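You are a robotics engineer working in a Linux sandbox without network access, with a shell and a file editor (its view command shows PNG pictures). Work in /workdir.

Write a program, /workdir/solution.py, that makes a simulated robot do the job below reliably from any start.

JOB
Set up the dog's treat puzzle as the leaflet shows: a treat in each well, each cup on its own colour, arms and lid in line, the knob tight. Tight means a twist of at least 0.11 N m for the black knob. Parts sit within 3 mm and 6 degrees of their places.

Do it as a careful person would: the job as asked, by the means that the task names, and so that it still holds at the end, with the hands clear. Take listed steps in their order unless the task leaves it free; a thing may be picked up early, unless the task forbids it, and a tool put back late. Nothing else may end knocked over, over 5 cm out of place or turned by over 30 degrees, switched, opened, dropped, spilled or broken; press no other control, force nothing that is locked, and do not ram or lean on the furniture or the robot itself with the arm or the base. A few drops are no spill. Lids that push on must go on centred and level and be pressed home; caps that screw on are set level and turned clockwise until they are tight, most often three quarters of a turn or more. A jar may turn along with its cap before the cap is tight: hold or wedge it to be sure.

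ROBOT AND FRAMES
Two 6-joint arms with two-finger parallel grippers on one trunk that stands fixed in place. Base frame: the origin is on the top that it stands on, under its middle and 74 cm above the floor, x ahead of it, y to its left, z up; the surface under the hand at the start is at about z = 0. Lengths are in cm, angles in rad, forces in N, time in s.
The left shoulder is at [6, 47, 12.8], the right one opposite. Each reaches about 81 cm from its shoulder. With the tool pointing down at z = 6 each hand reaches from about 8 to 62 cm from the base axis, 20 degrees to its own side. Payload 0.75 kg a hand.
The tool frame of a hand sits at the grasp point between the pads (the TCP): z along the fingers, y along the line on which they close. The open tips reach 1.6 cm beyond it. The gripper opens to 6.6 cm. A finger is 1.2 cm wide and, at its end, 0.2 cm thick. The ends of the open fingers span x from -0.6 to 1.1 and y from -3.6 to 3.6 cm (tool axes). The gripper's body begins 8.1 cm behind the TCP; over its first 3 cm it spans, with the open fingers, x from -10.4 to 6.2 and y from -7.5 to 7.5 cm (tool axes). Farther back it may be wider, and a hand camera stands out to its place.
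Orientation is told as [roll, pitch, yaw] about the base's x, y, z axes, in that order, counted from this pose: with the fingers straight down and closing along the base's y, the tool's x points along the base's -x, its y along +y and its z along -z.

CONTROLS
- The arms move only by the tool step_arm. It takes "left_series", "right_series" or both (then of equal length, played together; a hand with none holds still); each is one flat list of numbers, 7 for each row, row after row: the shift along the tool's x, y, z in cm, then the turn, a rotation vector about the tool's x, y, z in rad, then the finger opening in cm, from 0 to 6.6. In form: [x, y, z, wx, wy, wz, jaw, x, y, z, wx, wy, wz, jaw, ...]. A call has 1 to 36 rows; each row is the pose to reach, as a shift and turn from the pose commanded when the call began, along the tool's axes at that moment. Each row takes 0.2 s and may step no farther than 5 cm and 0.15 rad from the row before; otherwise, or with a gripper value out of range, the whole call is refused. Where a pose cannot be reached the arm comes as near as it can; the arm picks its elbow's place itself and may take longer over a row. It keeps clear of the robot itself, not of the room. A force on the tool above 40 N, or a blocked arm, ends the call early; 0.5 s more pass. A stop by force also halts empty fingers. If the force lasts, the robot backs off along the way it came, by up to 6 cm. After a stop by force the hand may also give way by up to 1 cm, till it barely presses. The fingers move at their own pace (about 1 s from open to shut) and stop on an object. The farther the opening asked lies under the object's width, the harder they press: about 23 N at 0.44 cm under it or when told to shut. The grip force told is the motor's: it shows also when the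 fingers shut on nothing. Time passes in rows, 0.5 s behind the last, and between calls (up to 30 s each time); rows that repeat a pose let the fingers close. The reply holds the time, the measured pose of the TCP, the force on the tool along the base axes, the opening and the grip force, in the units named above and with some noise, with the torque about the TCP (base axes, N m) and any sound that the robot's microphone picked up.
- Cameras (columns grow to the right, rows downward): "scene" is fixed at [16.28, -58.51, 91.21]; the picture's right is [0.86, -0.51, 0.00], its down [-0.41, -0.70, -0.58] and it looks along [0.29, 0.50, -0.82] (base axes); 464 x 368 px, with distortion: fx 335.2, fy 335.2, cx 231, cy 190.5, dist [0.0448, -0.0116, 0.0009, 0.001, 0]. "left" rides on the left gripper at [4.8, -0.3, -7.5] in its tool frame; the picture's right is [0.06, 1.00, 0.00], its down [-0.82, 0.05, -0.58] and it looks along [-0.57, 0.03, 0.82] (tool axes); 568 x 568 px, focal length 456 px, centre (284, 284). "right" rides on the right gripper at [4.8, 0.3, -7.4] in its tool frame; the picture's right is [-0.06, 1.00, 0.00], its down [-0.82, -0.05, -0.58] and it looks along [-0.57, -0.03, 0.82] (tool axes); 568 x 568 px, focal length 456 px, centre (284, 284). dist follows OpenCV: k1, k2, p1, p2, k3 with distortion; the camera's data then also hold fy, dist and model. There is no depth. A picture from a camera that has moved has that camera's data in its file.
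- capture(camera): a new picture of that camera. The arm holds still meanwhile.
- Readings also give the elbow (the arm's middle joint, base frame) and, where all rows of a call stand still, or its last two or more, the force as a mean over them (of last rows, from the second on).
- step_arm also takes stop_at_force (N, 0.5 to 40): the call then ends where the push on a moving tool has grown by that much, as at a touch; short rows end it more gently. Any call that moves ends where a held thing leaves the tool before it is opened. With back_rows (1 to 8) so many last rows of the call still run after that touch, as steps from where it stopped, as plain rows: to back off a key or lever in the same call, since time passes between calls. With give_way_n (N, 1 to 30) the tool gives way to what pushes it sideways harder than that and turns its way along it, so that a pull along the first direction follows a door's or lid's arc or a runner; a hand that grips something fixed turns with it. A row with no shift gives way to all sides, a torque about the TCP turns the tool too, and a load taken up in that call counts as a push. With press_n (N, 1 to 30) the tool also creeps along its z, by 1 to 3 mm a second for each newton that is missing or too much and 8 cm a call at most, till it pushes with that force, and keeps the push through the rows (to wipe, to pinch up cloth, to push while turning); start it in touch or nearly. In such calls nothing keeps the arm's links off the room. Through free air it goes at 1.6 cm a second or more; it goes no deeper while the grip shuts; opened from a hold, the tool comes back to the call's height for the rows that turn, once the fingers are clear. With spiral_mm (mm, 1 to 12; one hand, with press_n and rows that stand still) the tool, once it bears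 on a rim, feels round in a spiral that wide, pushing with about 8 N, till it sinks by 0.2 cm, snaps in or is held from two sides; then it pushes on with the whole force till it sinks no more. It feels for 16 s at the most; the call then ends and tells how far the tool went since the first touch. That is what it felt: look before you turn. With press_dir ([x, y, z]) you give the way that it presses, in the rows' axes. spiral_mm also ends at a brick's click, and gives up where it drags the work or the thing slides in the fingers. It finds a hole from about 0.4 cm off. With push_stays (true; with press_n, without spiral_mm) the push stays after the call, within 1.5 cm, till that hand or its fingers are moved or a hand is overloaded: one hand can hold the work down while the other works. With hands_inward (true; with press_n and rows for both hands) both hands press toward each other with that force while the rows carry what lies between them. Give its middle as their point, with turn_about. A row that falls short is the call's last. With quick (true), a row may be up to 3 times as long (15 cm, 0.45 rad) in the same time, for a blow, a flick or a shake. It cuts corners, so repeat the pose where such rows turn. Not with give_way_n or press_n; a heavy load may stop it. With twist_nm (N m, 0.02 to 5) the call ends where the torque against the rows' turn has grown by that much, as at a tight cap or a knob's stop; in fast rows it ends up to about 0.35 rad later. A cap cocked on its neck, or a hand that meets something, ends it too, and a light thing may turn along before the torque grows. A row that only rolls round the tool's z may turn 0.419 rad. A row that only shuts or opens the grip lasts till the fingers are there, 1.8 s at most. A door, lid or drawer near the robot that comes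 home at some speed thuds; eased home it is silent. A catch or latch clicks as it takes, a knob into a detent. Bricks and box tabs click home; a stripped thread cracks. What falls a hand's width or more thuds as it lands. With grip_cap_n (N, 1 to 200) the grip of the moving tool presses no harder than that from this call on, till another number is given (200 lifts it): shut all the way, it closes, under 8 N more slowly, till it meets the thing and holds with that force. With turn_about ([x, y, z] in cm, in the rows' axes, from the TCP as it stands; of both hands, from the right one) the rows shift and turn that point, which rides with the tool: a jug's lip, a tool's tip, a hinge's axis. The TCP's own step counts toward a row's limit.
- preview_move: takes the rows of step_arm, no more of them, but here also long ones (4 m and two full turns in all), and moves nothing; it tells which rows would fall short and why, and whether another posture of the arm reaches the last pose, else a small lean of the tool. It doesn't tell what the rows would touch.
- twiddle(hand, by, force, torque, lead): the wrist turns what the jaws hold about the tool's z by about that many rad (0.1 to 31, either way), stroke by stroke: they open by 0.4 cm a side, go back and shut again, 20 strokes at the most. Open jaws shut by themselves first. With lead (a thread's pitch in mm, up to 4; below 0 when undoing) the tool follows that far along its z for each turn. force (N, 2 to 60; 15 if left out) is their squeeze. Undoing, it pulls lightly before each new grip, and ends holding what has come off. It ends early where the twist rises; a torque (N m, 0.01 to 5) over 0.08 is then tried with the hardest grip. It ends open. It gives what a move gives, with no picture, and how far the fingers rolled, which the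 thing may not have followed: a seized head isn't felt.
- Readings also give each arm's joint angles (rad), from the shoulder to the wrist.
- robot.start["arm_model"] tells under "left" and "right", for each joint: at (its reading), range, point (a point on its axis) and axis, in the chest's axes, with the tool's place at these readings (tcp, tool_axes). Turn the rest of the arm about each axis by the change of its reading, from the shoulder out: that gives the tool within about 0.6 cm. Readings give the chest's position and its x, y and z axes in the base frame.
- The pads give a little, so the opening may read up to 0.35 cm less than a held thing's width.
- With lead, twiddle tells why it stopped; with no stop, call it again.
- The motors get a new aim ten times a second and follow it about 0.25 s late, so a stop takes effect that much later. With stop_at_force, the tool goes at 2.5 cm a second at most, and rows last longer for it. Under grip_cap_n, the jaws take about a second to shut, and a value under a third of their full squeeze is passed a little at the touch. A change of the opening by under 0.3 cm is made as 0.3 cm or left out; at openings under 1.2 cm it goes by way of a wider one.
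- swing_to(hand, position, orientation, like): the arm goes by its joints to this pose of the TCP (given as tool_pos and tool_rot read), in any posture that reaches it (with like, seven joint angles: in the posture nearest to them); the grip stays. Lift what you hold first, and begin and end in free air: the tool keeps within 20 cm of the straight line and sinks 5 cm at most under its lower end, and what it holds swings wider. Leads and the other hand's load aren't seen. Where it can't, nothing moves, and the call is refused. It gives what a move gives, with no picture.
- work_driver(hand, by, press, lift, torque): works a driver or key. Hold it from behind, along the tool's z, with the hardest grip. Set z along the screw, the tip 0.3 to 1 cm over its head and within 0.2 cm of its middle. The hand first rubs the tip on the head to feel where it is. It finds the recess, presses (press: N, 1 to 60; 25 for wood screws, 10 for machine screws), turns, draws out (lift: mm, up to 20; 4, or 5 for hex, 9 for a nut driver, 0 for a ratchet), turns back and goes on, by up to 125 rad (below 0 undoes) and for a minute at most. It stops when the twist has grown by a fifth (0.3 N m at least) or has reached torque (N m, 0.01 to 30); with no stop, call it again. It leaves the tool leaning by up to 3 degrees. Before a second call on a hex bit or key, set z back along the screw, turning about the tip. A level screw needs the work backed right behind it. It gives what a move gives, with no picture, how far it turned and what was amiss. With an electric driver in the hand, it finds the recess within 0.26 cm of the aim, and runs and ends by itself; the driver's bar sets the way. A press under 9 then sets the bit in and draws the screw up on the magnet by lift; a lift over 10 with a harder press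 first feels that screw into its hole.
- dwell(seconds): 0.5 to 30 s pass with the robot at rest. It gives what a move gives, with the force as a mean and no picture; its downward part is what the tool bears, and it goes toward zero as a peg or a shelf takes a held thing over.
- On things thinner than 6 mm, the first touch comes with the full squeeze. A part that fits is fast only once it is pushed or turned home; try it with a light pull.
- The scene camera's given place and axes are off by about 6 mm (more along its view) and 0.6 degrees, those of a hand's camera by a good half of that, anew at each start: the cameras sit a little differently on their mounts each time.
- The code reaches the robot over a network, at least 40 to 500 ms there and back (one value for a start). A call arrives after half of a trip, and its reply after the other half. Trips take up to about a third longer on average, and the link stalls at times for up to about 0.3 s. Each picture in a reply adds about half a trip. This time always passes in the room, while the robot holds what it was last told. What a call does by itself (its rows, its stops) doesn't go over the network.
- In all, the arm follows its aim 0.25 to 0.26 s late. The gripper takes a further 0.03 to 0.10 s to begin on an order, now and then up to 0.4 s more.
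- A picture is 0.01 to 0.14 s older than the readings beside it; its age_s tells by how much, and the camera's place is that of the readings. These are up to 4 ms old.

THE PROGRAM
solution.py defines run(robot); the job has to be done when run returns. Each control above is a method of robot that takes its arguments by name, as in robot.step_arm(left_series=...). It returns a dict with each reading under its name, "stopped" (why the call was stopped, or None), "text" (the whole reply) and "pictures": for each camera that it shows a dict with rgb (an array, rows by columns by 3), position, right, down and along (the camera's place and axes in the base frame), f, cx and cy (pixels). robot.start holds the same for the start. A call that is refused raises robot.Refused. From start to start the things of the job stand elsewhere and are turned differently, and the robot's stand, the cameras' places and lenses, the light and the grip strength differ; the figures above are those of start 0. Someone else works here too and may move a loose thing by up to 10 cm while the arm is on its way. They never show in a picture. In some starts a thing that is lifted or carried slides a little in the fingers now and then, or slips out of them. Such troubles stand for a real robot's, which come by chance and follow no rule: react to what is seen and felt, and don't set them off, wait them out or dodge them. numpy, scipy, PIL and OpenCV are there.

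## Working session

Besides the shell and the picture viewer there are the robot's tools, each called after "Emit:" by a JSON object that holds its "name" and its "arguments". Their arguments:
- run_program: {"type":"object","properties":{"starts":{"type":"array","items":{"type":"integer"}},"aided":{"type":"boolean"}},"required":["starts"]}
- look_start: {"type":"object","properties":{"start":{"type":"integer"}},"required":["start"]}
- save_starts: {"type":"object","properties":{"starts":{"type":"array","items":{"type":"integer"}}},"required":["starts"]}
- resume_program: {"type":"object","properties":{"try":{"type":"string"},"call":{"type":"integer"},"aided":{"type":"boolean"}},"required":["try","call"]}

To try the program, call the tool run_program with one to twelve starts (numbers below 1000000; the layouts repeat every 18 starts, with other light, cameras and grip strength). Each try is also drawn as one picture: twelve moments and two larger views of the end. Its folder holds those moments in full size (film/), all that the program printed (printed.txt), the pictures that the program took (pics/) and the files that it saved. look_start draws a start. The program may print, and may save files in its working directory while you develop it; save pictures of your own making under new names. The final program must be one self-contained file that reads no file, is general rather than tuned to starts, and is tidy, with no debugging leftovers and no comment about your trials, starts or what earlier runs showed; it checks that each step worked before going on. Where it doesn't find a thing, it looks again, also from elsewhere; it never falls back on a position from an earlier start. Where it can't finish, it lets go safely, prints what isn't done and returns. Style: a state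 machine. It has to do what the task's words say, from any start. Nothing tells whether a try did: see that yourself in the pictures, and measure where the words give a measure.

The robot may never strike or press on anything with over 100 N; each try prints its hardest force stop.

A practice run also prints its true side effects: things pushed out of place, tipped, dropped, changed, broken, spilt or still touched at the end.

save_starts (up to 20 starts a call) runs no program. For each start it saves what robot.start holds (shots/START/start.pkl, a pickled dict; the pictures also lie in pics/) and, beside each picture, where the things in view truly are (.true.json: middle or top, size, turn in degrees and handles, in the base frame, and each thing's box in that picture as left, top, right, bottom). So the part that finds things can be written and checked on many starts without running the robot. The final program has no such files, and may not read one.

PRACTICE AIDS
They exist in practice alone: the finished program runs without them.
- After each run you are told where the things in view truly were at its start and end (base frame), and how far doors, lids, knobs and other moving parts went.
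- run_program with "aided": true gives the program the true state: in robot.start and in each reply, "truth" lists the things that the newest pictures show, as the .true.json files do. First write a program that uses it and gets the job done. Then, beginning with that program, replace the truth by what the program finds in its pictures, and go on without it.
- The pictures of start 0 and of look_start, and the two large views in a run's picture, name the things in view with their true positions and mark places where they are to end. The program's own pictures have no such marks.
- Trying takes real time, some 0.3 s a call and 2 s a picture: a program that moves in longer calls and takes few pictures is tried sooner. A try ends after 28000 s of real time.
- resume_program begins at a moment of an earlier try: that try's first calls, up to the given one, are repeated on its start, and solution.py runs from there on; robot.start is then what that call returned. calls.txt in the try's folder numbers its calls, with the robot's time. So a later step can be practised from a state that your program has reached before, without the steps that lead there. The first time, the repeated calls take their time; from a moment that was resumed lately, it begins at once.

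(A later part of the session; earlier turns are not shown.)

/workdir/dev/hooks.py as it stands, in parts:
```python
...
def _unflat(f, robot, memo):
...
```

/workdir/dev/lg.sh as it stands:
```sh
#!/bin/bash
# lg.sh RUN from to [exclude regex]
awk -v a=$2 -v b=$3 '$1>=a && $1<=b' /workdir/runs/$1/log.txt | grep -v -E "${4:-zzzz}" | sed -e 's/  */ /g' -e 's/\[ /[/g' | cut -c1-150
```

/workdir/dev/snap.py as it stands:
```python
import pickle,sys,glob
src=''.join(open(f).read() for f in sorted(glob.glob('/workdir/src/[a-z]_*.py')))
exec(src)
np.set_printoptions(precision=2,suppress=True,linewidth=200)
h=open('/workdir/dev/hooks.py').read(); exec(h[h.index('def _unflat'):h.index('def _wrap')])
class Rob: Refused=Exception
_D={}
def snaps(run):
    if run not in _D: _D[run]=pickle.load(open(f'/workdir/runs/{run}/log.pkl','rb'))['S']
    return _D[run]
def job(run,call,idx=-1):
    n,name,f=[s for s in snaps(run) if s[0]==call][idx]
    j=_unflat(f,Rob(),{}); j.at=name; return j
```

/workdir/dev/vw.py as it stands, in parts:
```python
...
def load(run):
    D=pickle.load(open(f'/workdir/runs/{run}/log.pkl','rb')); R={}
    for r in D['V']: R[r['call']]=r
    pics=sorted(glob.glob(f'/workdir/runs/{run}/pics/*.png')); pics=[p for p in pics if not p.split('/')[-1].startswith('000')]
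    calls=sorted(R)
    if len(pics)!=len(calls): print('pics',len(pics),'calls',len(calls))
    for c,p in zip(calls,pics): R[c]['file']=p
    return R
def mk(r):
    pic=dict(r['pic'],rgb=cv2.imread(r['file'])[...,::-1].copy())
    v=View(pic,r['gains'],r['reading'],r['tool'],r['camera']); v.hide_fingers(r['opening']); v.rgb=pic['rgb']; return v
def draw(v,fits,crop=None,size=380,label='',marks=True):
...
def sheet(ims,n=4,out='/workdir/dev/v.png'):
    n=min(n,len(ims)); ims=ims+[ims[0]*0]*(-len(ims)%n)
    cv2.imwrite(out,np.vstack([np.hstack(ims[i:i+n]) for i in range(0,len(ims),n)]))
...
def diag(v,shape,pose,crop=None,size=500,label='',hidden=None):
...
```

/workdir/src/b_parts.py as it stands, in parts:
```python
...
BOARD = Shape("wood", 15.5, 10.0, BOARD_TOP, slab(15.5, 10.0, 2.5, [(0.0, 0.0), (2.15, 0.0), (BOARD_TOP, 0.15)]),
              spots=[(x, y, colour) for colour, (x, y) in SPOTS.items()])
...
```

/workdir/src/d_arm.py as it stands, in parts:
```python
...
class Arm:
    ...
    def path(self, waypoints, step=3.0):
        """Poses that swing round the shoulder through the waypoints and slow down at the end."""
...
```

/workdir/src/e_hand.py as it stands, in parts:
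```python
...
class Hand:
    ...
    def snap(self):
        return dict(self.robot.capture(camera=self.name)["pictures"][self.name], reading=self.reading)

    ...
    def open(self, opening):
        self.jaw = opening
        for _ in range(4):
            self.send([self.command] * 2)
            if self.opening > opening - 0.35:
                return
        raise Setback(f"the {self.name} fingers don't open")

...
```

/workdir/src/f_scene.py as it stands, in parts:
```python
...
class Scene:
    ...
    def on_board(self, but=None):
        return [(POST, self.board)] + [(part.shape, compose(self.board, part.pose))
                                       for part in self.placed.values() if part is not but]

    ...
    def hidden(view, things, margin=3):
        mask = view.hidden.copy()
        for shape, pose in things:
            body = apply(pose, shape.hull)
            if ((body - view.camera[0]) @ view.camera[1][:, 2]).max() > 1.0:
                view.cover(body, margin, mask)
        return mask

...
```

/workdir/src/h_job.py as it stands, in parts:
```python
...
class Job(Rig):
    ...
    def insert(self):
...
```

View /workdir/dev/v.png

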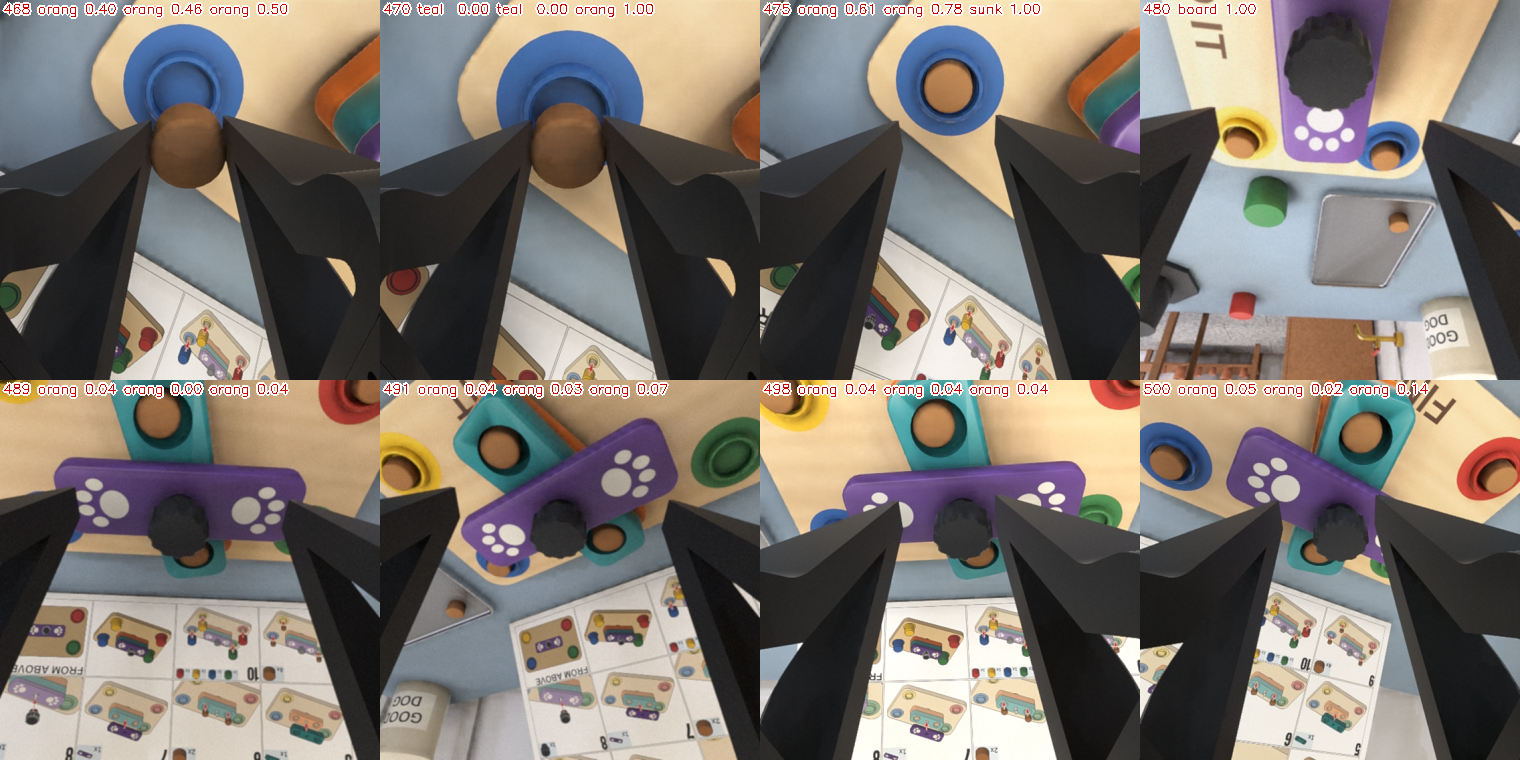

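```bash
cd /workdir && dev/lg.sh 024_start1 150 274 'board|nudge|seen 0.0[0-4]|load|PLAN|NEXT|GRASP|CARRY' | sed -e 's/off \[.*\] yaw/yaw/' -e 's/bias.*//' | cut -c1-90
```

```text
 151 settle n=2 [0.02 0.12 0.12] 
 151 INSERT 
 152 settle n=0 [0.01 0.01 -0.03] 
 152 RELEASE 
 153 jaw (3.1,) 3.1 calls 1 tips 5.60
 154 CHECK 
 155 inspect orange arm seen 0.40 match 0.98 yaw -0.1 +-0.1
 155 inspect treat seen 1.00 match 1.00 yaw 0.0 +-5.9
 155 LOCATE teal arm on the post 
 155 APPROACH left yaw 6.16 tilt 0.24 along 0.0 cost 0.37 spot None
 163 settle n=1 [-0.07 -0.02 -0.04] 
 165 settle n=1 [0.04 -0.01 0.03] 
 166 jaw (20.0,) 4.76 calls 1 tips 0.27
 176 LOWER left yaw 5.51 tilt 0.24 along 0.0 cost 0.08 spot None
 180 settle n=2 [-0.01 -0.05 0.08] 
 180 INSERT 
 185 RELEASE 
 186 jaw (6.1,) 6.06 calls 1 tips 5.80
 187 CHECK 
 188 inspect teal arm seen 0.49 match 0.98 yaw 0.1 +-0.1
 188 inspect orange arm seen 0.14 match 0.11 yaw 21.5 +-0.4
 188 inspect teal arm seen 0.49 match 0.98 yaw 0.1 +-0.1
 188 LOCATE treat in the teal arm 
 188 APPROACH right yaw 6.38 tilt 0.00 along 0.0 cost 0.19 spot None
 196 settle n=1 [-0.07 -0.05 0.04] 
 197 settle n=1 [0.05 -0.03 0.02] 
 198 jaw (5.0,) 2.2 calls 1 tips 1.12
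 204 inspect teal arm seen 0.33 match 0.98 yaw -0.1 +-0.1
 204 LOWER right yaw 1.73 tilt 0.00 along 0.0 cost 0.21 spot None
 206 inspect teal arm seen 0.30 match 0.81 yaw 0.2 +-0.1
 207 settle n=1 [0.04 0.08 0.04] 
 207 INSERT 
 208 settle n=0 [-0.01 -0. -0.03] 
 208 RELEASE 
 209 jaw (3.1,) 3.1 calls 1 tips 8.01
 210 CHECK 
 211 inspect teal arm seen 0.49 match 0.94 yaw 0.1 +-0.1
 211 inspect treat seen 1.00 match 1.00 yaw 0.0 +-5.9
 211 LOCATE treat in the teal arm 
 211 APPROACH right yaw 0.47 tilt 0.00 along 0.0 cost 0.00 spot None
 217 settle n=1 [-0.06 -0.06 -0.04] 
 218 settle n=1 [0.02 -0.01 -0.01] 
 219 jaw (5.0,) 2.23 calls 1 tips 1.09
 225 inspect teal arm seen 0.27 match 0.97 yaw 0.2 +-0.1
 225 LOWER right yaw 1.92 tilt 0.00 along 0.0 cost 0.20 spot None
 227 inspect teal arm seen 0.22 match 0.91 yaw 0.0 +-0.1
 228 settle n=1 [-0.05 -0.07 -0.01] 
 228 INSERT 
 229 settle n=0 [-0.04 -0.05 -0.05] 
 229 RELEASE 
 230 jaw (3.1,) 3.13 calls 1 tips 8.25
 231 CHECK 
 232 inspect teal arm seen 0.40 match 1.00 yaw 0.2 +-0.1
 232 inspect treat seen 1.00 match 1.00 yaw 0.0 +-5.9
 232 LOCATE lid on the post 
 232 APPROACH left yaw 0.98 tilt 0.24 along 0.0 cost 0.48 spot None
 240 settle n=1 [-0.1 -0.05 0.11] 
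 242 settle n=1 [0.01 0.09 -0.05] 
 243 jaw (20.0,) 4.73 calls 1 tips 0.33
 249 LOWER left yaw 5.51 tilt 0.24 along 0.0 cost 0.08 spot None
 252 settle n=1 [0.02 0.03 0. ] 
 252 INSERT 
 256 TEXT step_arm the left tool went since the first touch: [-0.17, 0.27, -1.12] / stoppe
 256 RELEASE 
 257 jaw (6.1,) 6.12 calls 1 tips 8.13
 258 CHECK 
 259 inspect lid seen 0.49 match 1.00 yaw 0.5 +-0.1
 259 inspect lid seen 0.49 match 1.00 yaw 0.5 +-0.1
 259 SQUARE orange arm on the post 
 265 settle n=1 [0.07 0.12 0.07] 
 267 settle n=1 [-0.1 0.05 -0.14] 
 268 jaw (10.0,) 4.84 calls 1 tips 3.55
 269 swing 2.38 twist 0.06 [31.11 -3.59 5.15]
 270 jaw (6.6,) 6.61 calls 1 tips 3.53
 271 SEE_STACK 
 273 inspect lid seen 0.67 match 0.99 yaw 10.4 +-0.1
 273 inspect teal arm seen 0.27 match 0.94 yaw -9.3 +-0.1
 273 inspect orange arm seen 0.17 match 1.00 yaw -2.1 +-0.1
 273 SQUARE orange arm on the post 
 273 PRINT no hand can turn the orange arm
 274 PRINT Not done: knob on the post; treat in the red well; treat in the yellow well; tr
```

```bash
cd /workdir && dev/lg.sh 024_start14 300 578 'board (left|right) OK|nudge|seen 0.0[0-2]|load|PLAN|NEXT|GRASP|CARRY|settle|jaw|inspect (knob|treat)|INSERT|RELEASE|CHECK|swing|TURN_KNOB|GRIP_KNOB' | sed -e 's/off \[.*\] yaw/yaw/' -e 's/bias.*//' | cut -c1-100
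```

```text
 301 inspect lid seen 0.54 match 1.00 yaw 4.1 +-0.1
 301 inspect teal arm seen 0.22 match 0.98 yaw 4.7 +-0.1
 301 inspect orange arm seen 0.23 match 0.96 yaw 0.7 +-0.1
 301 SQUARE teal arm on the post 
 310 SEE_STACK 
 312 board left FAIL seen 0.31 match 0.80 tw [0.01 0.08 -0.02] [-0.3 0.1 -0. ] slack 0.014 strain 1 
 314 inspect lid seen 0.66 match 1.00 yaw -0.3 +-0.1
 314 inspect teal arm seen 0.25 match 0.87 yaw 0.2 +-0.1
 314 inspect orange arm seen 0.21 match 0.72 yaw -3.1 +-0.1
 314 REACH_KNOB 
 317 board left FAIL seen 0.29 match 0.77 tw [-0.25 0.25 0.38] [-1.2 -0.2 -0.4] slack 0.013 strain 1
 321 PRINT the board isn't where it was
 321 RECOVER 
 323 REACH_KNOB 
 326 board left FAIL seen 0.30 match 0.69 tw [-0.16 0.12 0.33] [-0.9 -0. -0.1] slack 0.014 strain 1 
 330 PRINT the board isn't where it was
 330 RECOVER 
 332 REACH_KNOB 
 384 board left FAIL seen 0.17 match 0.79 tw [-0.26 -0.02 0.38] [-0.9 -0.8 -0.9] slack 0.041 strain 
 388 PRINT the board isn't where it was
 388 RECOVER 
 390 REACH_KNOB 
 416 felt 0.75
 418 SEE_STACK 
 420 inspect lid seen 0.50 match 1.00 yaw -0.4 +-0.1
 420 inspect teal arm seen 0.23 match 1.00 yaw -0.2 +-0.1
 420 inspect orange arm seen 0.23 match 0.96 yaw -4.2 +-0.1
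 420 SQUARE orange arm on the post 
 429 SEE_STACK 
 431 inspect lid seen 0.55 match 0.98 yaw 3.7 +-0.1
 431 inspect teal arm seen 0.22 match 0.95 yaw 4.3 +-0.1
 431 inspect orange arm seen 0.23 match 0.93 yaw -0.0 +-0.1
 431 SQUARE teal arm on the post 
 440 SEE_STACK 
 442 inspect lid seen 0.55 match 1.00 yaw -0.3 +-0.1
 442 inspect teal arm seen 0.22 match 0.91 yaw -0.3 +-0.1
 442 inspect orange arm seen 0.23 match 0.91 yaw -3.3 +-0.1
 442 LOCATE treat in the red well 
 442 APPROACH right yaw 1.05 tilt 0.00 along 0.0 cost 0.13 spot [16. -5. 0.]
 457 LOWER right yaw 1.34 tilt 0.00 along 0.0 cost 0.00 spot [16. -5. 0.]
 463 APPROACH left yaw -1.38 tilt 0.00 along 0.0 cost 0.00 spot None
 479 LOWER left yaw -0.26 tilt 0.00 along 0.0 cost 0.14 spot None
 486 LOCATE treat in the yellow well 
 486 APPROACH left yaw -1.09 tilt 0.60 along 0.0 cost 0.63 spot None
 499 inspect lid seen 0.30 match 1.00 yaw 0.9 +-0.3
 499 inspect teal arm seen 0.04 match 1.00 yaw 2.3 +-0.6
 499 LOWER left yaw -1.16 tilt 0.60 along 0.0 cost 0.00 spot None
 501 inspect lid seen 0.32 match 0.75 yaw 1.8 +-0.5
 501 inspect teal arm seen 0.11 match 1.00 yaw 2.1 +-0.3
 501 inspect orange arm seen 0.05 match 1.00 yaw -2.2 +-0.4
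 506 inspect lid seen 0.31 match 0.98 yaw 0.0 +-0.2
 506 inspect teal arm seen 0.12 match 1.00 yaw 1.4 +-0.2
 506 inspect orange arm seen 0.24 match 0.69 yaw -2.9 +-0.2
 506 SQUARE orange arm on the post 
 515 SEE_STACK 
 517 inspect lid seen 0.55 match 0.99 yaw 2.3 +-0.1
 517 inspect teal arm seen 0.23 match 0.96 yaw 2.7 +-0.1
 517 inspect orange arm seen 0.24 match 0.97 yaw -1.0 +-0.1
 517 LOCATE treat in the blue well 
 517 APPROACH right yaw 0.63 tilt 0.00 along 0.0 cost 0.04 spot None
 532 inspect lid seen 0.03 match 1.00 yaw 2.8 +-0.2
 532 inspect teal arm seen 0.05 match 1.00 yaw 2.2 +-0.2
 532 inspect orange arm seen 0.08 match 1.00 yaw -1.9 +-0.2
 532 LOWER right yaw 1.92 tilt 0.00 along 0.0 cost 0.44 spot None
 534 inspect orange arm seen 0.04 match 1.00 yaw -1.9 +-0.2
 539 inspect lid seen 0.05 match 1.00 yaw 2.5 +-0.2
 539 inspect teal arm seen 0.07 match 1.00 yaw 1.8 +-0.2
 539 inspect orange arm seen 0.10 match 0.96 yaw -1.6 +-0.2
 539 SQUARE lid on the post 
 550 SEE_STACK 
 552 inspect lid seen 0.55 match 0.97 yaw -0.1 +-0.1
 552 inspect teal arm seen 0.22 match 0.98 yaw 1.3 +-0.1
 552 inspect orange arm seen 0.23 match 0.98 yaw -2.4 +-0.1
 552 LOCATE treat in the green well 
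 552 APPROACH right yaw 0.71 tilt 0.12 along 0.0 cost 0.00 spot None
 568 inspect lid seen 0.06 match 1.00 yaw 2.1 +-0.4
 568 inspect teal arm seen 0.03 match 0.38 yaw 0.3 +-1.3
 568 LOWER right yaw 1.50 tilt 0.12 along 0.0 cost 0.24 spot None
 570 inspect lid seen 0.06 match 1.00 yaw 1.5 +-0.4
 570 inspect teal arm seen 0.04 match 0.44 yaw 2.9 +-1.4
 576 inspect lid seen 0.12 match 1.00 yaw 1.1 +-0.3
 576 inspect teal arm seen 0.03 match 1.00 yaw -19.2 +-0.4
 576 inspect orange arm seen 0.08 match 0.79 yaw -2.0 +-0.8
 576 SQUARE orange arm on the post 
 576 PRINT no hand can turn the orange arm
 578 PRINT Not done: red cup on its colour; yellow cup on its colour; blue cup on its colour; green 
```

```bash
cd /workdir && dev/lg.sh 024_start9 500 560 'board (left|right) OK|nudge|seen 0.0[0-2]|PLAN|NEXT|GRASP|CARRY|INSERT|RELEASE|CHECK|inspect (lid|teal|orange)' | sed -e 's/bias.*//' | cut -c1-120; dev/lg.sh 024_start9 640 673 'board (left|right) OK|nudge|seen 0.0[0-2]|PLAN|NEXT|GRASP|CARRY|INSERT|RELEASE|CHECK|settle|jaw|load' | cut -c1-120
```

```text
 512 APPROACH right yaw 6.31 tilt 0.00 along 0.0 cost 0.07 spot None
 518 settle n=1 [0. 0.19 -0.07] 
 519 settle n=1 [-0.02 0.03 -0.12] 
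 520 jaw (5.0,) 2.2 calls 1 tips 1.06
 522 load seen 0.50 match 0.93 d [-0.01 0.01 0.05] [0. -0. -0.] at [0.14 0.01 2.45] open 2.2
 525 load seen 0.50 match 1.00 d [-0.01 0. 0.02] [0. -0. -0.] at [0.14 0.01 2.47] open 2.2
 525 LOWER right yaw 0.89 tilt 0.00 along 0.0 cost 0.19 spot None
 527 load seen 0.50 match 1.00 d [-0. 0. 0.01] [0. -0. -0.] at [0.13 0.02 2.48] open 2.2
 528 settle n=1 [-0.06 -0.02 -0. ] 
 530 settle n=1 [0.03 -0.13 0.06] 
 531 jaw (3.1,) 3.1 calls 1 tips 3.33
 533 inspect treat seen 1.00 match 1.00 off [-0.11 0.06 0.04] yaw 0.0 +-5.9
 533 LOCATE treat in the green well 
 533 APPROACH right yaw 0.41 tilt 0.00 along 0.0 cost 0.00 spot None
 539 settle n=1 [-0.02 0.14 0.05] 
 540 settle n=1 [-0.03 0.07 0.03] 
 541 jaw (5.0,) 2.23 calls 1 tips 1.01
 543 load seen 0.52 match 0.94 d [-0. 0.02 0.04] [0. -0. -0.] at [0.23 0.02 2.39] open 2.23
 546 load seen 0.52 match 1.00 d [-0. 0. 0.02] [-0. -0. -0.] at [0.22 0.02 2.41] open 2.23
 546 LOWER right yaw 1.56 tilt 0.00 along 0.0 cost 0.16 spot None
 548 load seen 0.52 match 1.00 d [-0. -0. 0.] [-0. -0. -0.] at [0.22 0.02 2.42] open 2.23
 549 settle n=1 [-0.08 -0. 0. ] 
 550 settle n=0 [-0.04 0.09 0.06] 
 551 jaw (3.1,) 3.12 calls 1 tips 3.26
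 553 inspect treat seen 1.00 match 0.98 off [-0.04 -0.16 0.12] yaw 0.0 +-6.0
 553 LOCATE red cup on its colour 
 553 APPROACH right yaw -0.46 tilt 0.00 along 0.0 cost 0.00 spot None
 560 settle n=1 [-0.13 0.07 -0.01] 
 643 TEXT step_arm right hand out of reach, approached as far as the arm can: row 17 (row 17: joint 5 at its end (1 is a
 648 inspect lid seen 0.21 match 1.00 off [-0.09 -0.04 0.07] yaw 0.5 +-0.1
 650 LOWER right yaw 4.97 tilt 0.60 along 0.0 cost 0.65 spot None
 652 inspect lid seen 0.19 match 0.94 off [-0.05 -0.04 0.01] yaw 2.2 +-0.5
 652 inspect orange arm seen 0.10 match 0.67 off [-0. -0.03 0.04] yaw 0.5 +-0.4
 658 inspect lid seen 0.31 match 1.00 off [-0.08 -0.01 -0.05] yaw 0.8 +-0.2
 658 inspect teal arm seen 0.17 match 1.00 off [-0.04 0.03 -0.05] yaw -0.1 +-0.2
 658 inspect orange arm seen 0.20 match 0.80 off [-0.02 0. -0.01] yaw 0.5 +-0.2
 658 inspect green cup seen 0.22 match 1.00 off [0.11 0.06 -0.08] yaw -74.3 +-6.9
 658 REVIEW 
 659 TEXT step_arm right hand out of reach, approached as far as the arm can: row 2 (row 2: joint 5 at its end (1 is at 
 661 inspect lid seen 0.32 match 1.00 off [-0.1 0.02 -0.02] yaw 0.3 +-0.1
 661 inspect teal arm seen 0.13 match 1.00 off [-0.06 0.03 -0. ] yaw -1.2 +-0.2
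 661 inspect orange arm seen 0.15 match 1.00 off [-0.01 0.01 -0. ] yaw 0.6 +-0.2
 661 inspect red cup seen 0.22 match 1.00 off [0.04 -0.15 -0.03] yaw 0.0 +-9.3
 663 inspect lid seen 0.12 match 1.00 off [0.08 -0.03 -0.02] yaw 0.2 +-0.2
 663 inspect teal arm seen 0.11 match 1.00 off [0.07 0.02 0.01] yaw 0.1 +-0.2
 663 inspect orange arm seen 0.09 match 0.96 off [0.06 -0.02 -0.01] yaw 0.1 +-0.2
 663 inspect yellow cup seen 0.15 match 1.00 off [-0.14 -0.12 -0.01] yaw 0.0 +-9.6
 665 inspect lid seen 0.19 match 1.00 off [0.07 0. -0.01] yaw 0.4 +-0.2
 665 inspect teal arm seen 0.08 match 1.00 off [0.05 0.02 -0. ] yaw 0.8 +-0.3
 665 inspect orange arm seen 0.08 match 0.80 off [0.01 -0.01 -0.01] yaw 0.5 +-0.3
 665 inspect yellow cup seen 0.27 match 1.00 off [-0.08 -0.09 -0.04] yaw -0.0 +-8.6
 667 inspect lid seen 0.16 match 1.00 off [0.1 0.02 0.01] yaw 0.3 +-0.1
 667 inspect teal arm seen 0.10 match 0.15 off [0. -0. -0.] yaw 15.3 +-0.2
 667 inspect orange arm seen 0.11 match 0.14 off [0. -0. -0.] yaw 20.2 +-0.3
 667 inspect blue cup seen 0.30 match 1.00 off [-0.11 -0.08 -0.03] yaw -0.0 +-9.4
 669 inspect lid seen 0.19 match 1.00 off [-0.11 0.06 -0.03] yaw 0.6 +-0.1
 669 inspect teal arm seen 0.08 match 1.00 off [-0.09 -0. -0.02] yaw -1.0 +-0.1
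 669 inspect orange arm seen 0.05 match 1.00 off [-0.03 -0.01 -0.01] yaw 0.8 +-0.4
 669 inspect green cup seen 0.22 match 1.00 off [0.04 -0.02 -0.02] yaw -0.0 +-9.6
 669 SEE_STACK 
 671 inspect lid seen 0.52 match 0.97 off [-0.02 -0.09 0.1 ] yaw 0.3 +-0.1
 671 inspect teal arm seen 0.23 match 1.00 off [0.01 0.03 0.05] yaw -0.2 +-0.1
 671 inspect orange arm seen 0.22 match 1.00 off [0.03 -0.02 0.01] yaw 0.1 +-0.1
 671 FINISH 
 673 PRINT The puzzle is set up.
```

View /workdir/runs/024_start9/film.png

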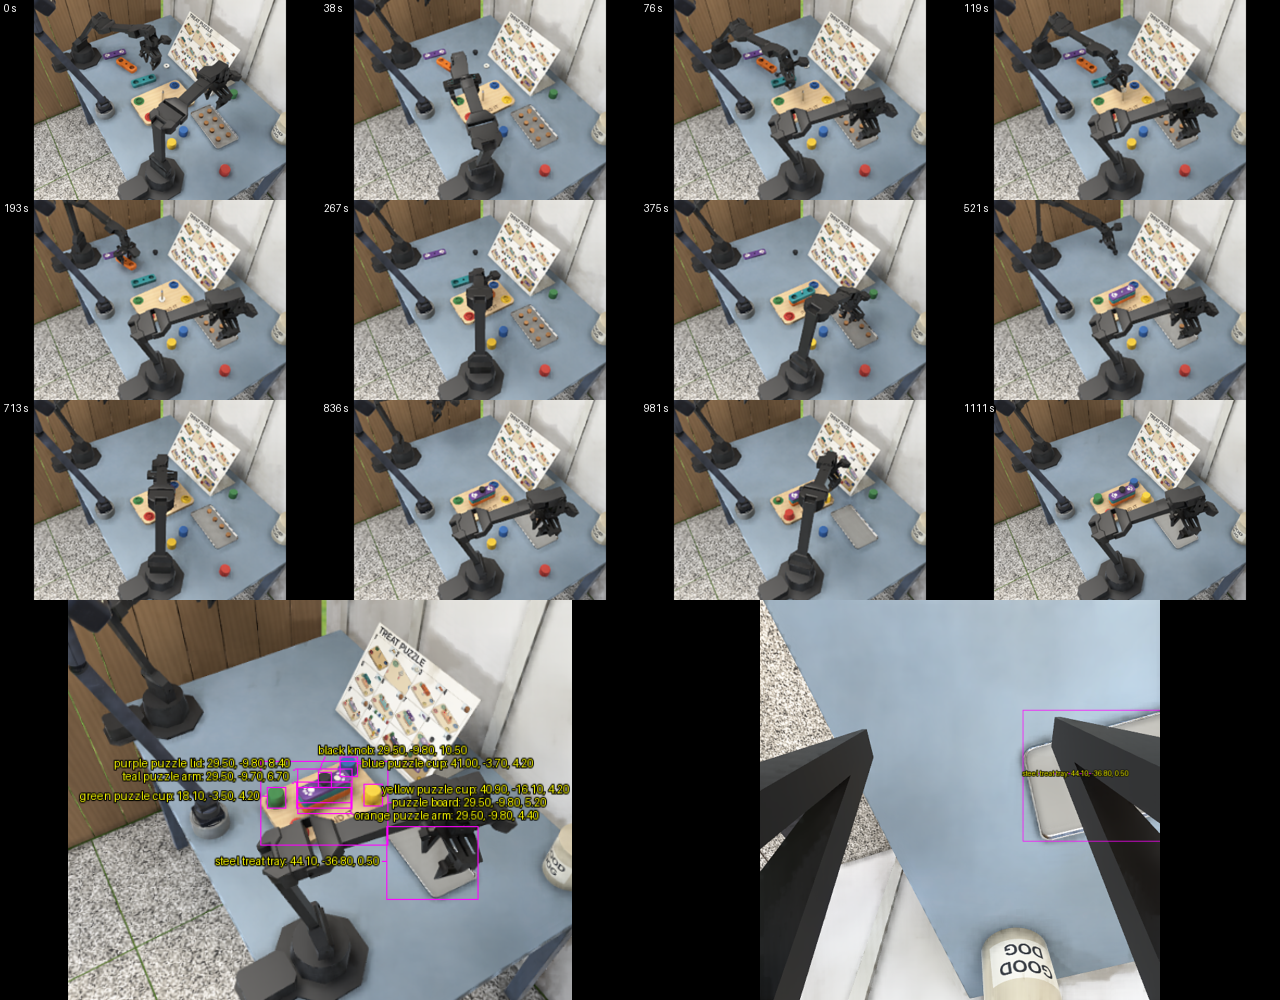

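```bash
cd /workdir && python3 dev/vw.py 024_start9 661- && cp dev/v.png dev/v2.png; dev/lg.sh 024_start7 630 803 'board (left|right) OK|nudge|PLAN|NEXT|INSERT|RELEASE|CHECK|inspect (lid|teal|orange)|settle' | sed -e 's/bias.*//' | cut -c1-120
```

```text
 633 jaw (5.8999999999999995,) 5.88 calls 1 tips 3.68
 635 inspect yellow cup seen 0.28 match 1.00 off [-0. 0.09 -0.12] yaw -88.9 +-6.2
 635 LOCATE blue cup on its colour 
 635 APPROACH right yaw 0.78 tilt 0.00 along 0.0 cost 0.00 spot None
 638 GRASP 
 644 jaw (10.0,) 4.59 calls 1 tips 1.47
 646 load seen 0.75 match 0.93 d [-0.03 -0. -0.04] [0. -0. 0.] at [0.09 -0. 3.16] open 4.59
 646 CARRY 
 647 TEXT step_arm stopped in row 5 (right hand): the held thing left the tool; the commanded pose is now the measured o
 647 PRINT the right hand was stopped: stopped in row 5 (right hand): the held thing left the tool; the commanded pose i
 647 RECOVER 
 649 jaw (1.98,) 2.01 calls 1 tips 15.31
 650 LOCATE blue cup on its colour 
 652 APPROACH right yaw 0.81 tilt 0.00 along 0.0 cost 0.00 spot None
 655 GRASP 
 661 jaw (10.0,) 4.56 calls 1 tips 1.54
 663 load seen 0.73 match 0.98 d [-0.04 -0. -0.05] [0. -0. 0.] at [0.08 -0. 3.22] open 4.56
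 663 CARRY 
 666 load seen 0.73 match 0.95 d [0.01 -0. -0.01] [0. -0. 0.] at [0.09 -0.01 3.21] open 4.56
 666 LOWER right yaw 1.11 tilt 0.00 along 0.0 cost 0.14 spot None
 668 load seen 0.73 match 0.91 d [0. -0. -0.] [0. 0. 0.] at [0.1 -0.01 3.21] open 4.56
 672 jaw (5.8999999999999995,) 5.85 calls 1 tips 3.84
 674 inspect blue cup seen 0.28 match 1.00 off [-0.04 0.07 -0.09] yaw 53.2 +-5.9
 674 LOCATE green cup on its colour 
 674 APPROACH right yaw -0.10 tilt 0.36 along 0.0 cost 0.00 spot None
 677 GRASP 
 684 jaw (10.0,) 4.56 calls 1 tips 1.53
 686 load seen 0.73 match 1.00 d [-0.09 -0.01 -0.03] [-0. -0. 0.] at [0.97 -0.01 3.23] open 4.56
 686 CARRY 
 687 TEXT step_arm heard: thud / stopped in row 7 (right hand): the held thing left the tool; the commanded pose is now 
 687 PRINT the right hand was stopped: stopped in row 7 (right hand): the held thing left the tool; the commanded pose i
 687 RECOVER 
 689 jaw (1.5,) 1.5 calls 1 tips 16.09
 690 LOCATE green cup on its colour 
 710 APPROACH right yaw -0.17 tilt 0.36 along 0.0 cost 0.00 spot None
 713 PRINT the green cup isn't where it was
 713 RECOVER 
 715 LOCATE green cup on its colour 
 717 APPROACH right yaw -0.17 tilt 0.36 along 0.0 cost 0.00 spot None
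 720 PRINT the green cup isn't where it was
 720 RECOVER 
 722 LOCATE green cup on its colour 
 724 APPROACH right yaw -0.17 tilt 0.36 along 0.0 cost 0.00 spot None
 727 PRINT the green cup isn't where it was
 727 RECOVER 
 729 LOCATE green cup on its colour 
 731 APPROACH right yaw -0.17 tilt 0.36 along 0.0 cost 0.00 spot None
 734 GRASP 
 741 jaw (10.0,) 4.59 calls 1 tips 1.73
 743 load seen 0.73 match 0.68 d [-0.15 -0.01 0.21] [-0. 0. 0.] at [0.99 -0.01 3.41] open 4.59
 743 CARRY 
 747 load seen 0.73 match 0.77 d [0. -0. 0.] [-0. 0. 0.] at [0.99 -0.01 3.41] open 4.59
 749 load seen 0.73 match 0.75 d [0.01 -0.01 -0.01] [-0. 0.1 0. ] at [1.01 -0.02 3.4 ] open 4.59
 750 LOWER right yaw 1.58 tilt 0.36 along 0.0 cost 0.22 spot None
 752 load seen 0.77 match 0.85 d [-0.03 -0.04 0.49] [-0. -0. 0.] at [0.97 -0.06 3.9 ] open 4.56
 758 PRINT the green cup doesn't go down
 758 RECOVER 
 759 CARRY 
 762 load seen 0.72 match 0.84 d [-0.18 0.04 -0.49] [-0. -0. 0.] at [0.8 -0.02 3.4 ] open 4.49
 764 load seen 0.70 match 0.83 d [0.06 -0.04 -0.43] [-0. 0. 0.] at [0.86 -0.06 2.98] open 4.49
 765 LOWER right yaw 1.58 tilt 0.36 along 0.0 cost 0.21 spot None
 767 load seen 0.72 match 0.84 d [-0.03 0.03 0.4 ] [-0. -0. 0.] at [0.82 -0.04 3.38] open 4.49
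 774 PRINT the green cup doesn't go down
 774 RECOVER 
 775 SET_ASIDE 
 775 CARRY 
 778 load seen 0.72 match 0.93 d [-0.07 0.01 -0.12] [-0. -0. 0.] at [0.76 -0.03 3.26] open 4.49
 778 LOWER right yaw 1.19 tilt 0.36 along 0.0 cost 0.00 spot [14. -27. 0.]
 780 load seen 0.70 match 0.71 d [0.04 0.02 -0.31] [0. -0. -0.] at [0.8 -0.01 2.95] open 4.49
 783 jaw (5.8999999999999995,) 5.88 calls 1 tips 1.09
 784 APPROACH right yaw 1.19 tilt 0.36 along 0.0 cost 0.00 spot None
 787 PRINT the green cup isn't where it was
 787 RECOVER 
 789 LOCATE green cup on its colour 
 791 APPROACH right yaw 1.19 tilt 0.36 along 0.0 cost 0.00 spot None
 794 PRINT the green cup isn't where it was
 794 RECOVER 
 796 LOCATE green cup on its colour 
 798 APPROACH right yaw 1.19 tilt 0.36 along 0.0 cost 0.00 spot None
 801 PRINT the green cup isn't where it was
 801 PRINT this step keeps failing
 803 PRINT Not done: green cup on its colour
```

View /workdir/dev/v2.png

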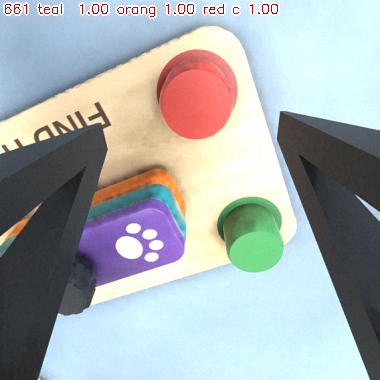

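View /workdir/runs/024_start7/film.png

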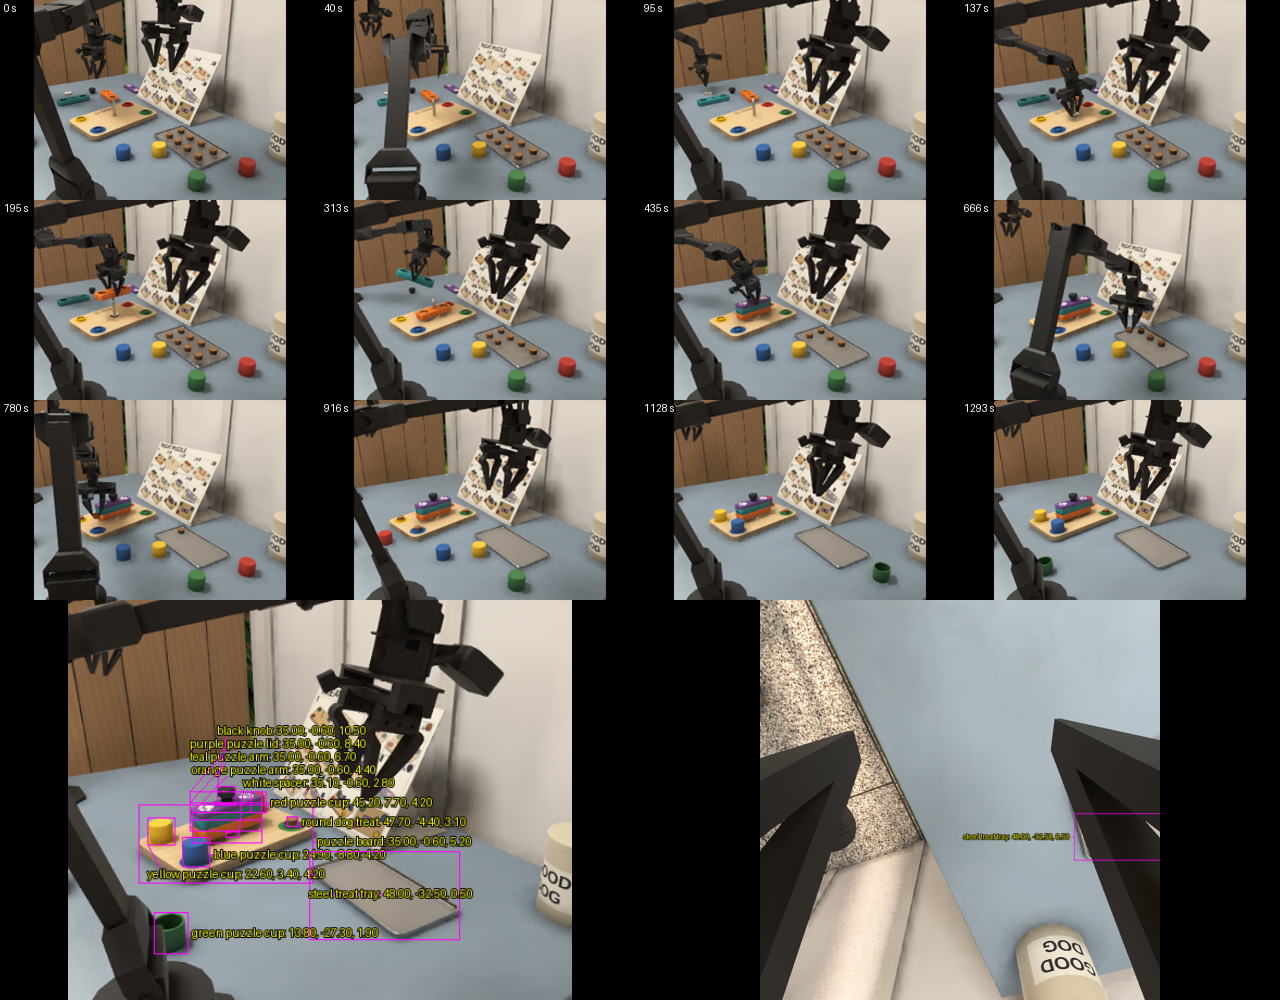

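```bash
cd /workdir && dev/lg.sh 024_start13 519 534 'zzz' | cut -c1-120; dev/lg.sh 024_start10 160 185 'nudge|settle'| cut -c1-200;  dev/lg.sh 024_start10 530 548 'nudge|settle'| cut -c1-200; python3 dev/vw.py 024_start13 | awk '$1>518 && $1<534'; python3 - <<'E'
import sys; sys.path.insert(0,'/workdir/dev')
from vw import *
ims=[]
for run,calls in (('024_start13',(524,526)),('024_start14',(312,317,326,384)),('024_start15',(280,552))):
    R=load(run)
    for c in calls:
        c=min(R,key=lambda k:abs(k-c)); r=R[c]; fits=[f for f in r['fits'] if f[0] in('board','treat','red cup')][:1]
        ims.append(draw(mk(r),fits,label='%s %d '%(run[-2:],c)+' '.join('%s %.2f'%(f[0],f[2]) for f in fits)))
sheet(ims)
E
```

```text
 519 CHECK 
 520 board right OK seen 0.36 match 0.99 tw [-0.02 -0.03 0.02] [0.1 0. 0. ] slack 0.016 strain 0 [36.87 1. ] 68.9
 520 inspect lid seen 0.06 match 0.89 off [0.13 0.02 0.02] yaw 0.2 +-0.3
 520 inspect teal arm seen 0.07 match 0.93 off [0.15 0.03 0.03] yaw -0.5 +-0.2
 520 inspect orange arm seen 0.02 match 1.00 off [0.03 0.01 -0. ] yaw 1.8 +-1.5
 520 inspect treat seen 0.52 match 1.00 off [-0.15 0.08 0.05] yaw 0.0 +-7.6
 520 NEXT_STEP 
 520 LOCATE treat in the green well 
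 520 PLAN 
 520 APPROACH right yaw 1.56 tilt 0.12 along 0.0 cost 0.26 spot None
 524 GRASP 
 525 nudge z 3.22 miss [0.15 0.04 0.03] ang 0.2 
 526 PRINT the treat has moved
 526 RECOVER 
 528 NEXT_STEP 
 528 LOCATE treat in the green well 
 528 PLAN 
 528 APPROACH right yaw 1.56 tilt 0.12 along 0.0 cost 0.26 spot None
 531 GRASP 
 532 nudge z 3.21 miss [-0.09 0.05 -0.12] ang 1.2 
 533 PRINT the treat has moved
 533 RECOVER 
 160 GRASP 
 166 jaw (20.0,) 4.75 calls 1 tips 0.32
 168 load seen 0.72 match 1.00 d [-0.02 -0.03 0.02] [0.3 -0.2 -0. ] at [0.25 -0.03 1.91] open 4.75
 168 CARRY 
 169 TEXT step_arm heard: thud / stopped in row 12 (left hand): the held thing left the tool; the commanded pose is now the measured one
 169 PRINT the left hand was stopped: stopped in row 12 (left hand): the held thing left the tool; the commanded pose is now the measured one
 169 RECOVER 
 171 jaw (1.5,) 1.49 calls 1 tips 16.55
 172 NEXT_STEP 
 172 LOCATE teal arm on the post 
 174 board left OK seen 0.07 match 1.00 tw [-0. 0.06 0.08] [-0.1 -0.1 -0. ] slack 0.075 strain 1 [32.32 5.13] -5.9
 174 PLAN 
 174 APPROACH left yaw 5.09 tilt 0.00 along 0.0 cost 0.16 spot None
 177 GRASP 
 183 jaw (20.0,) 4.75 calls 1 tips 0.32
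 185 load seen 0.72 match 0.98 d [-0.04 -0.04 0.03] [0.5 -0.3 0.5] at [0.22 -0.04 1.92] open 4.75
 185 CARRY 
 535 jaw (10.0,) 4.52 calls 1 tips 1.57
 537 load seen 0.75 match 1.00 d [-0.03 -0. -0.02] [0.1 -0.1 0. ] at [0.11 -0. 3.24] open 4.52
 537 CARRY 
 538 TEXT step_arm heard: thud / stopped in row 10 (right hand): the held thing left the tool; the commanded pose is now the measured one
 538 PRINT the right hand was stopped: stopped in row 10 (right hand): the held thing left the tool; the commanded pose is now the measured one
 538 RECOVER 
 540 jaw (2.92,) 2.87 calls 1 tips 16.44
 541 NEXT_STEP 
 541 LOCATE red cup on its colour 
 543 board right OK seen 0.00 match 0.00 tw [0. 0. 0.] [0. 0. 0.] slack 1000.000 strain 1 [32.43 5.1 ] -6.0
 545 board right OK seen 0.11 match 1.00 tw [-0.09 -0.01 -0.01] [-0. 0. -0.1] slack 0.350 strain 0 [32.42 5.09] -6.1
 548 board right OK seen 0.00 match 0.00 tw [0. 0. 0.] [0. 0. 0.] slack 1000.000 strain 0 [32.42 5.09] -6.1
520 right [34.92 13.61 11.71] [('teal arm', np.float64(0.93)), ('orange arm', np.float64(1.0)), ('sunk', np.float64(1.0))]
524 right [ 46.09 -24.97   8.07] [('treat', np.float64(0.65)), ('treat', np.float64(0.63))]
526 right [ 45.88 -24.31   4.82] [('treat', np.float64(0.47))]
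531 right [ 45.97 -24.67   8.19] [('treat', np.float64(0.65)), ('treat', np.float64(0.65))]
533 right [ 46.09 -24.33   4.95] [('treat', np.float64(0.48))]
```

View /workdir/dev/v.png

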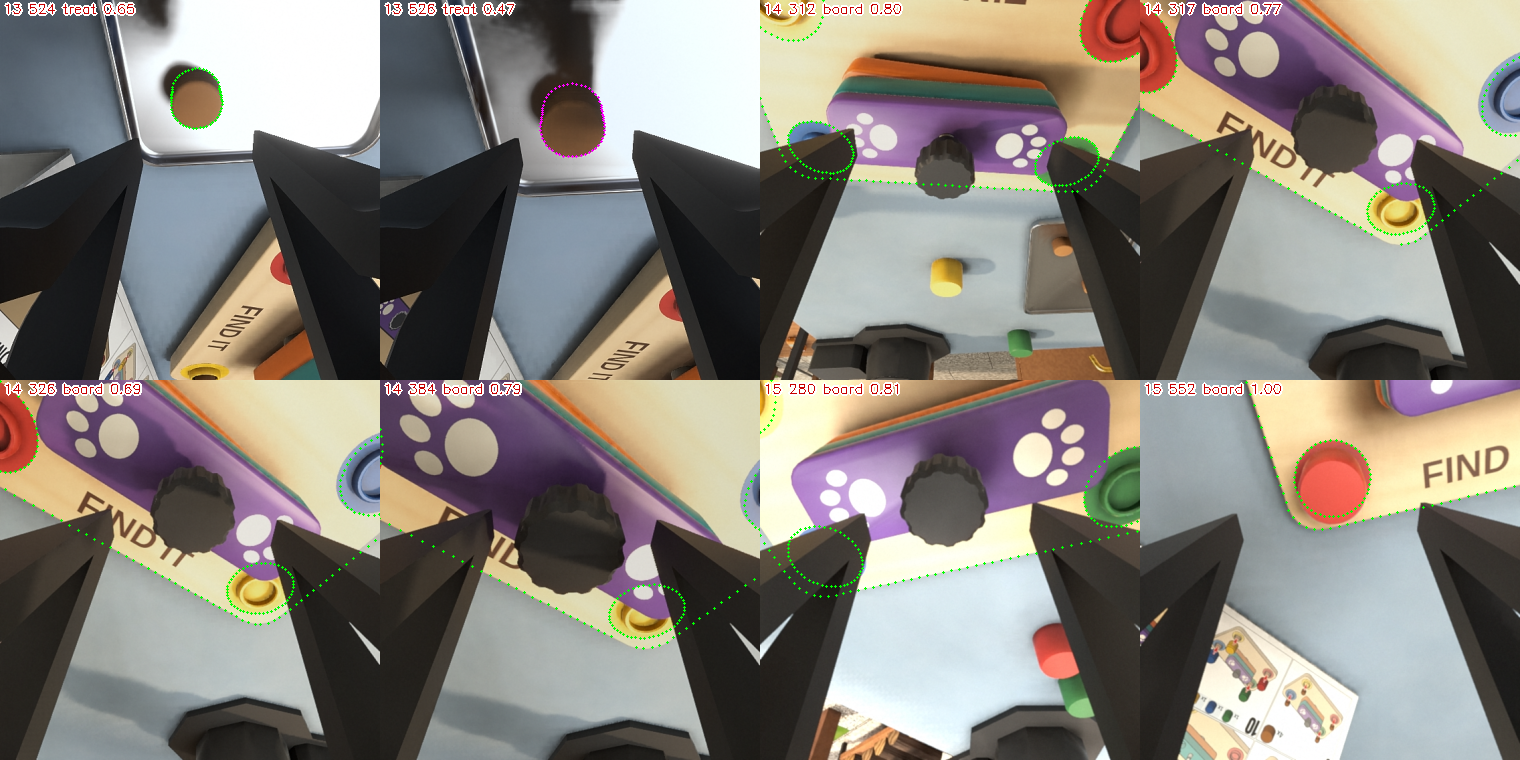

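```bash
cd /workdir && dev/lg.sh 024_start15 276 286 nudge | cut -c1-140; dev/lg.sh 024_start15 536 556 'nudge|inspect (lid|teal|orange)' | cut -c1-140; cat > /tmp/t.py <<'E'
import sys; sys.path.insert(0,'/workdir/dev')
exec(open('/workdir/dev/snap.py').read())
import vw
ims=[]
for run,calls in (('024_start14',(312,317,326,384)),('024_start15',(280,))):
    R=vw.load(run)
    for c in calls:
        r=R[c]; v=vw.mk(r); j=_unflat([s for s in snaps(run) if s[0]<c][-1][2],Rob(),{})
        hid=j.scene.hidden(v,j.scene.on_board()); f=[f for f in r['fits'] if f[0]=='board'][0]; v.camera=f[4]
        ims.append(vw.diag(v,BOARD,f[1],size=500,hidden=hid,label=str(c)))
vw.sheet(ims,3)
E
python3 /tmp/t.py
```

```text
 279 GRIP_KNOB right yaw 3.97 tilt 0.00 along 0.0 cost inf spot None
 280 board right FAIL seen 0.11 match 0.81 tw [0.07 0.14 0.53] [0.3 0.1 -0.3] slack 0.034 strain 70 [28.38 -6.21] 149.1
 284 board right OK seen 0.33 match 1.00 tw [0.01 -0.13 0.01] [0.4 0. 0. ] slack 0.010 strain 4 [28.39 -6.22] 149.1
 284 PRINT the board isn't where it was
 284 RECOVER 
 286 NEXT_STEP 
 286 REACH_KNOB 
 536 load seen 0.70 match 0.90 d [0.03 0.02 -0.03] [0. -0. 0.] at [0.06 0.02 3.11] open 4.58
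 536 CARRY 
 539 load seen 0.70 match 0.98 d [0.02 -0. -0.02] [0.1 0. -0. ] at [0.08 0.01 3.09] open 4.58
 539 board right OK seen 0.18 match 1.00 tw [-0.04 -0.04 -0.03] [0.1 0.1 -0.1] slack 0.015 strain 1 [28.33 -6.14] 149.1
 539 LOWER right yaw 1.06 tilt 0.00 along 0.0 cost 0.22 spot None
 541 load seen 0.70 match 0.95 d [0. 0. 0.] [0. -0. 0.] at [0.09 0.01 3.1 ] open 4.58
 541 board right OK seen 0.26 match 1.00 tw [-0.02 0.02 0.01] [0.1 -0. -0. ] slack 0.011 strain 0 [28.32 -6.12] 149.1
 545 settle n=4 [-0.04 0.01 0.06] bias [0. 1. 2. 5. -4. -1.]
 545 INSERT 
 547 RELEASE 
 548 jaw (5.8999999999999995,) 5.88 calls 1 tips 3.73
 549 CHECK 
 550 board right OK seen 0.30 match 1.00 tw [0.01 -0.03 -0.05] [0.1 -0. 0.1] slack 0.013 strain 1 [28.33 -6.13] 149.1
 550 inspect green cup seen 0.30 match 1.00 off [-0.04 -0.02 -0.09] yaw -88.4 +-5.9
 550 NEXT_STEP 
 550 REVIEW 
 552 board right OK seen 0.18 match 1.00 tw [0.04 0.01 -0.06] [-0.1 0.2 -0.1] slack 0.020 strain 1 [28.32 -6.15] 149.1
 552 inspect red cup seen 0.22 match 1.00 off [0.04 0.23 -0.03] yaw -0.0 +-9.9
 552 PRINT the red cup doesn't sit on its colour
 552 RECOVER 
 554 NEXT_STEP 
 554 LOCATE red cup on its colour 
 554 PLAN 
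 554 APPROACH right yaw 6.87 tilt 0.00 along 0.0 cost 0.07 spot None
```

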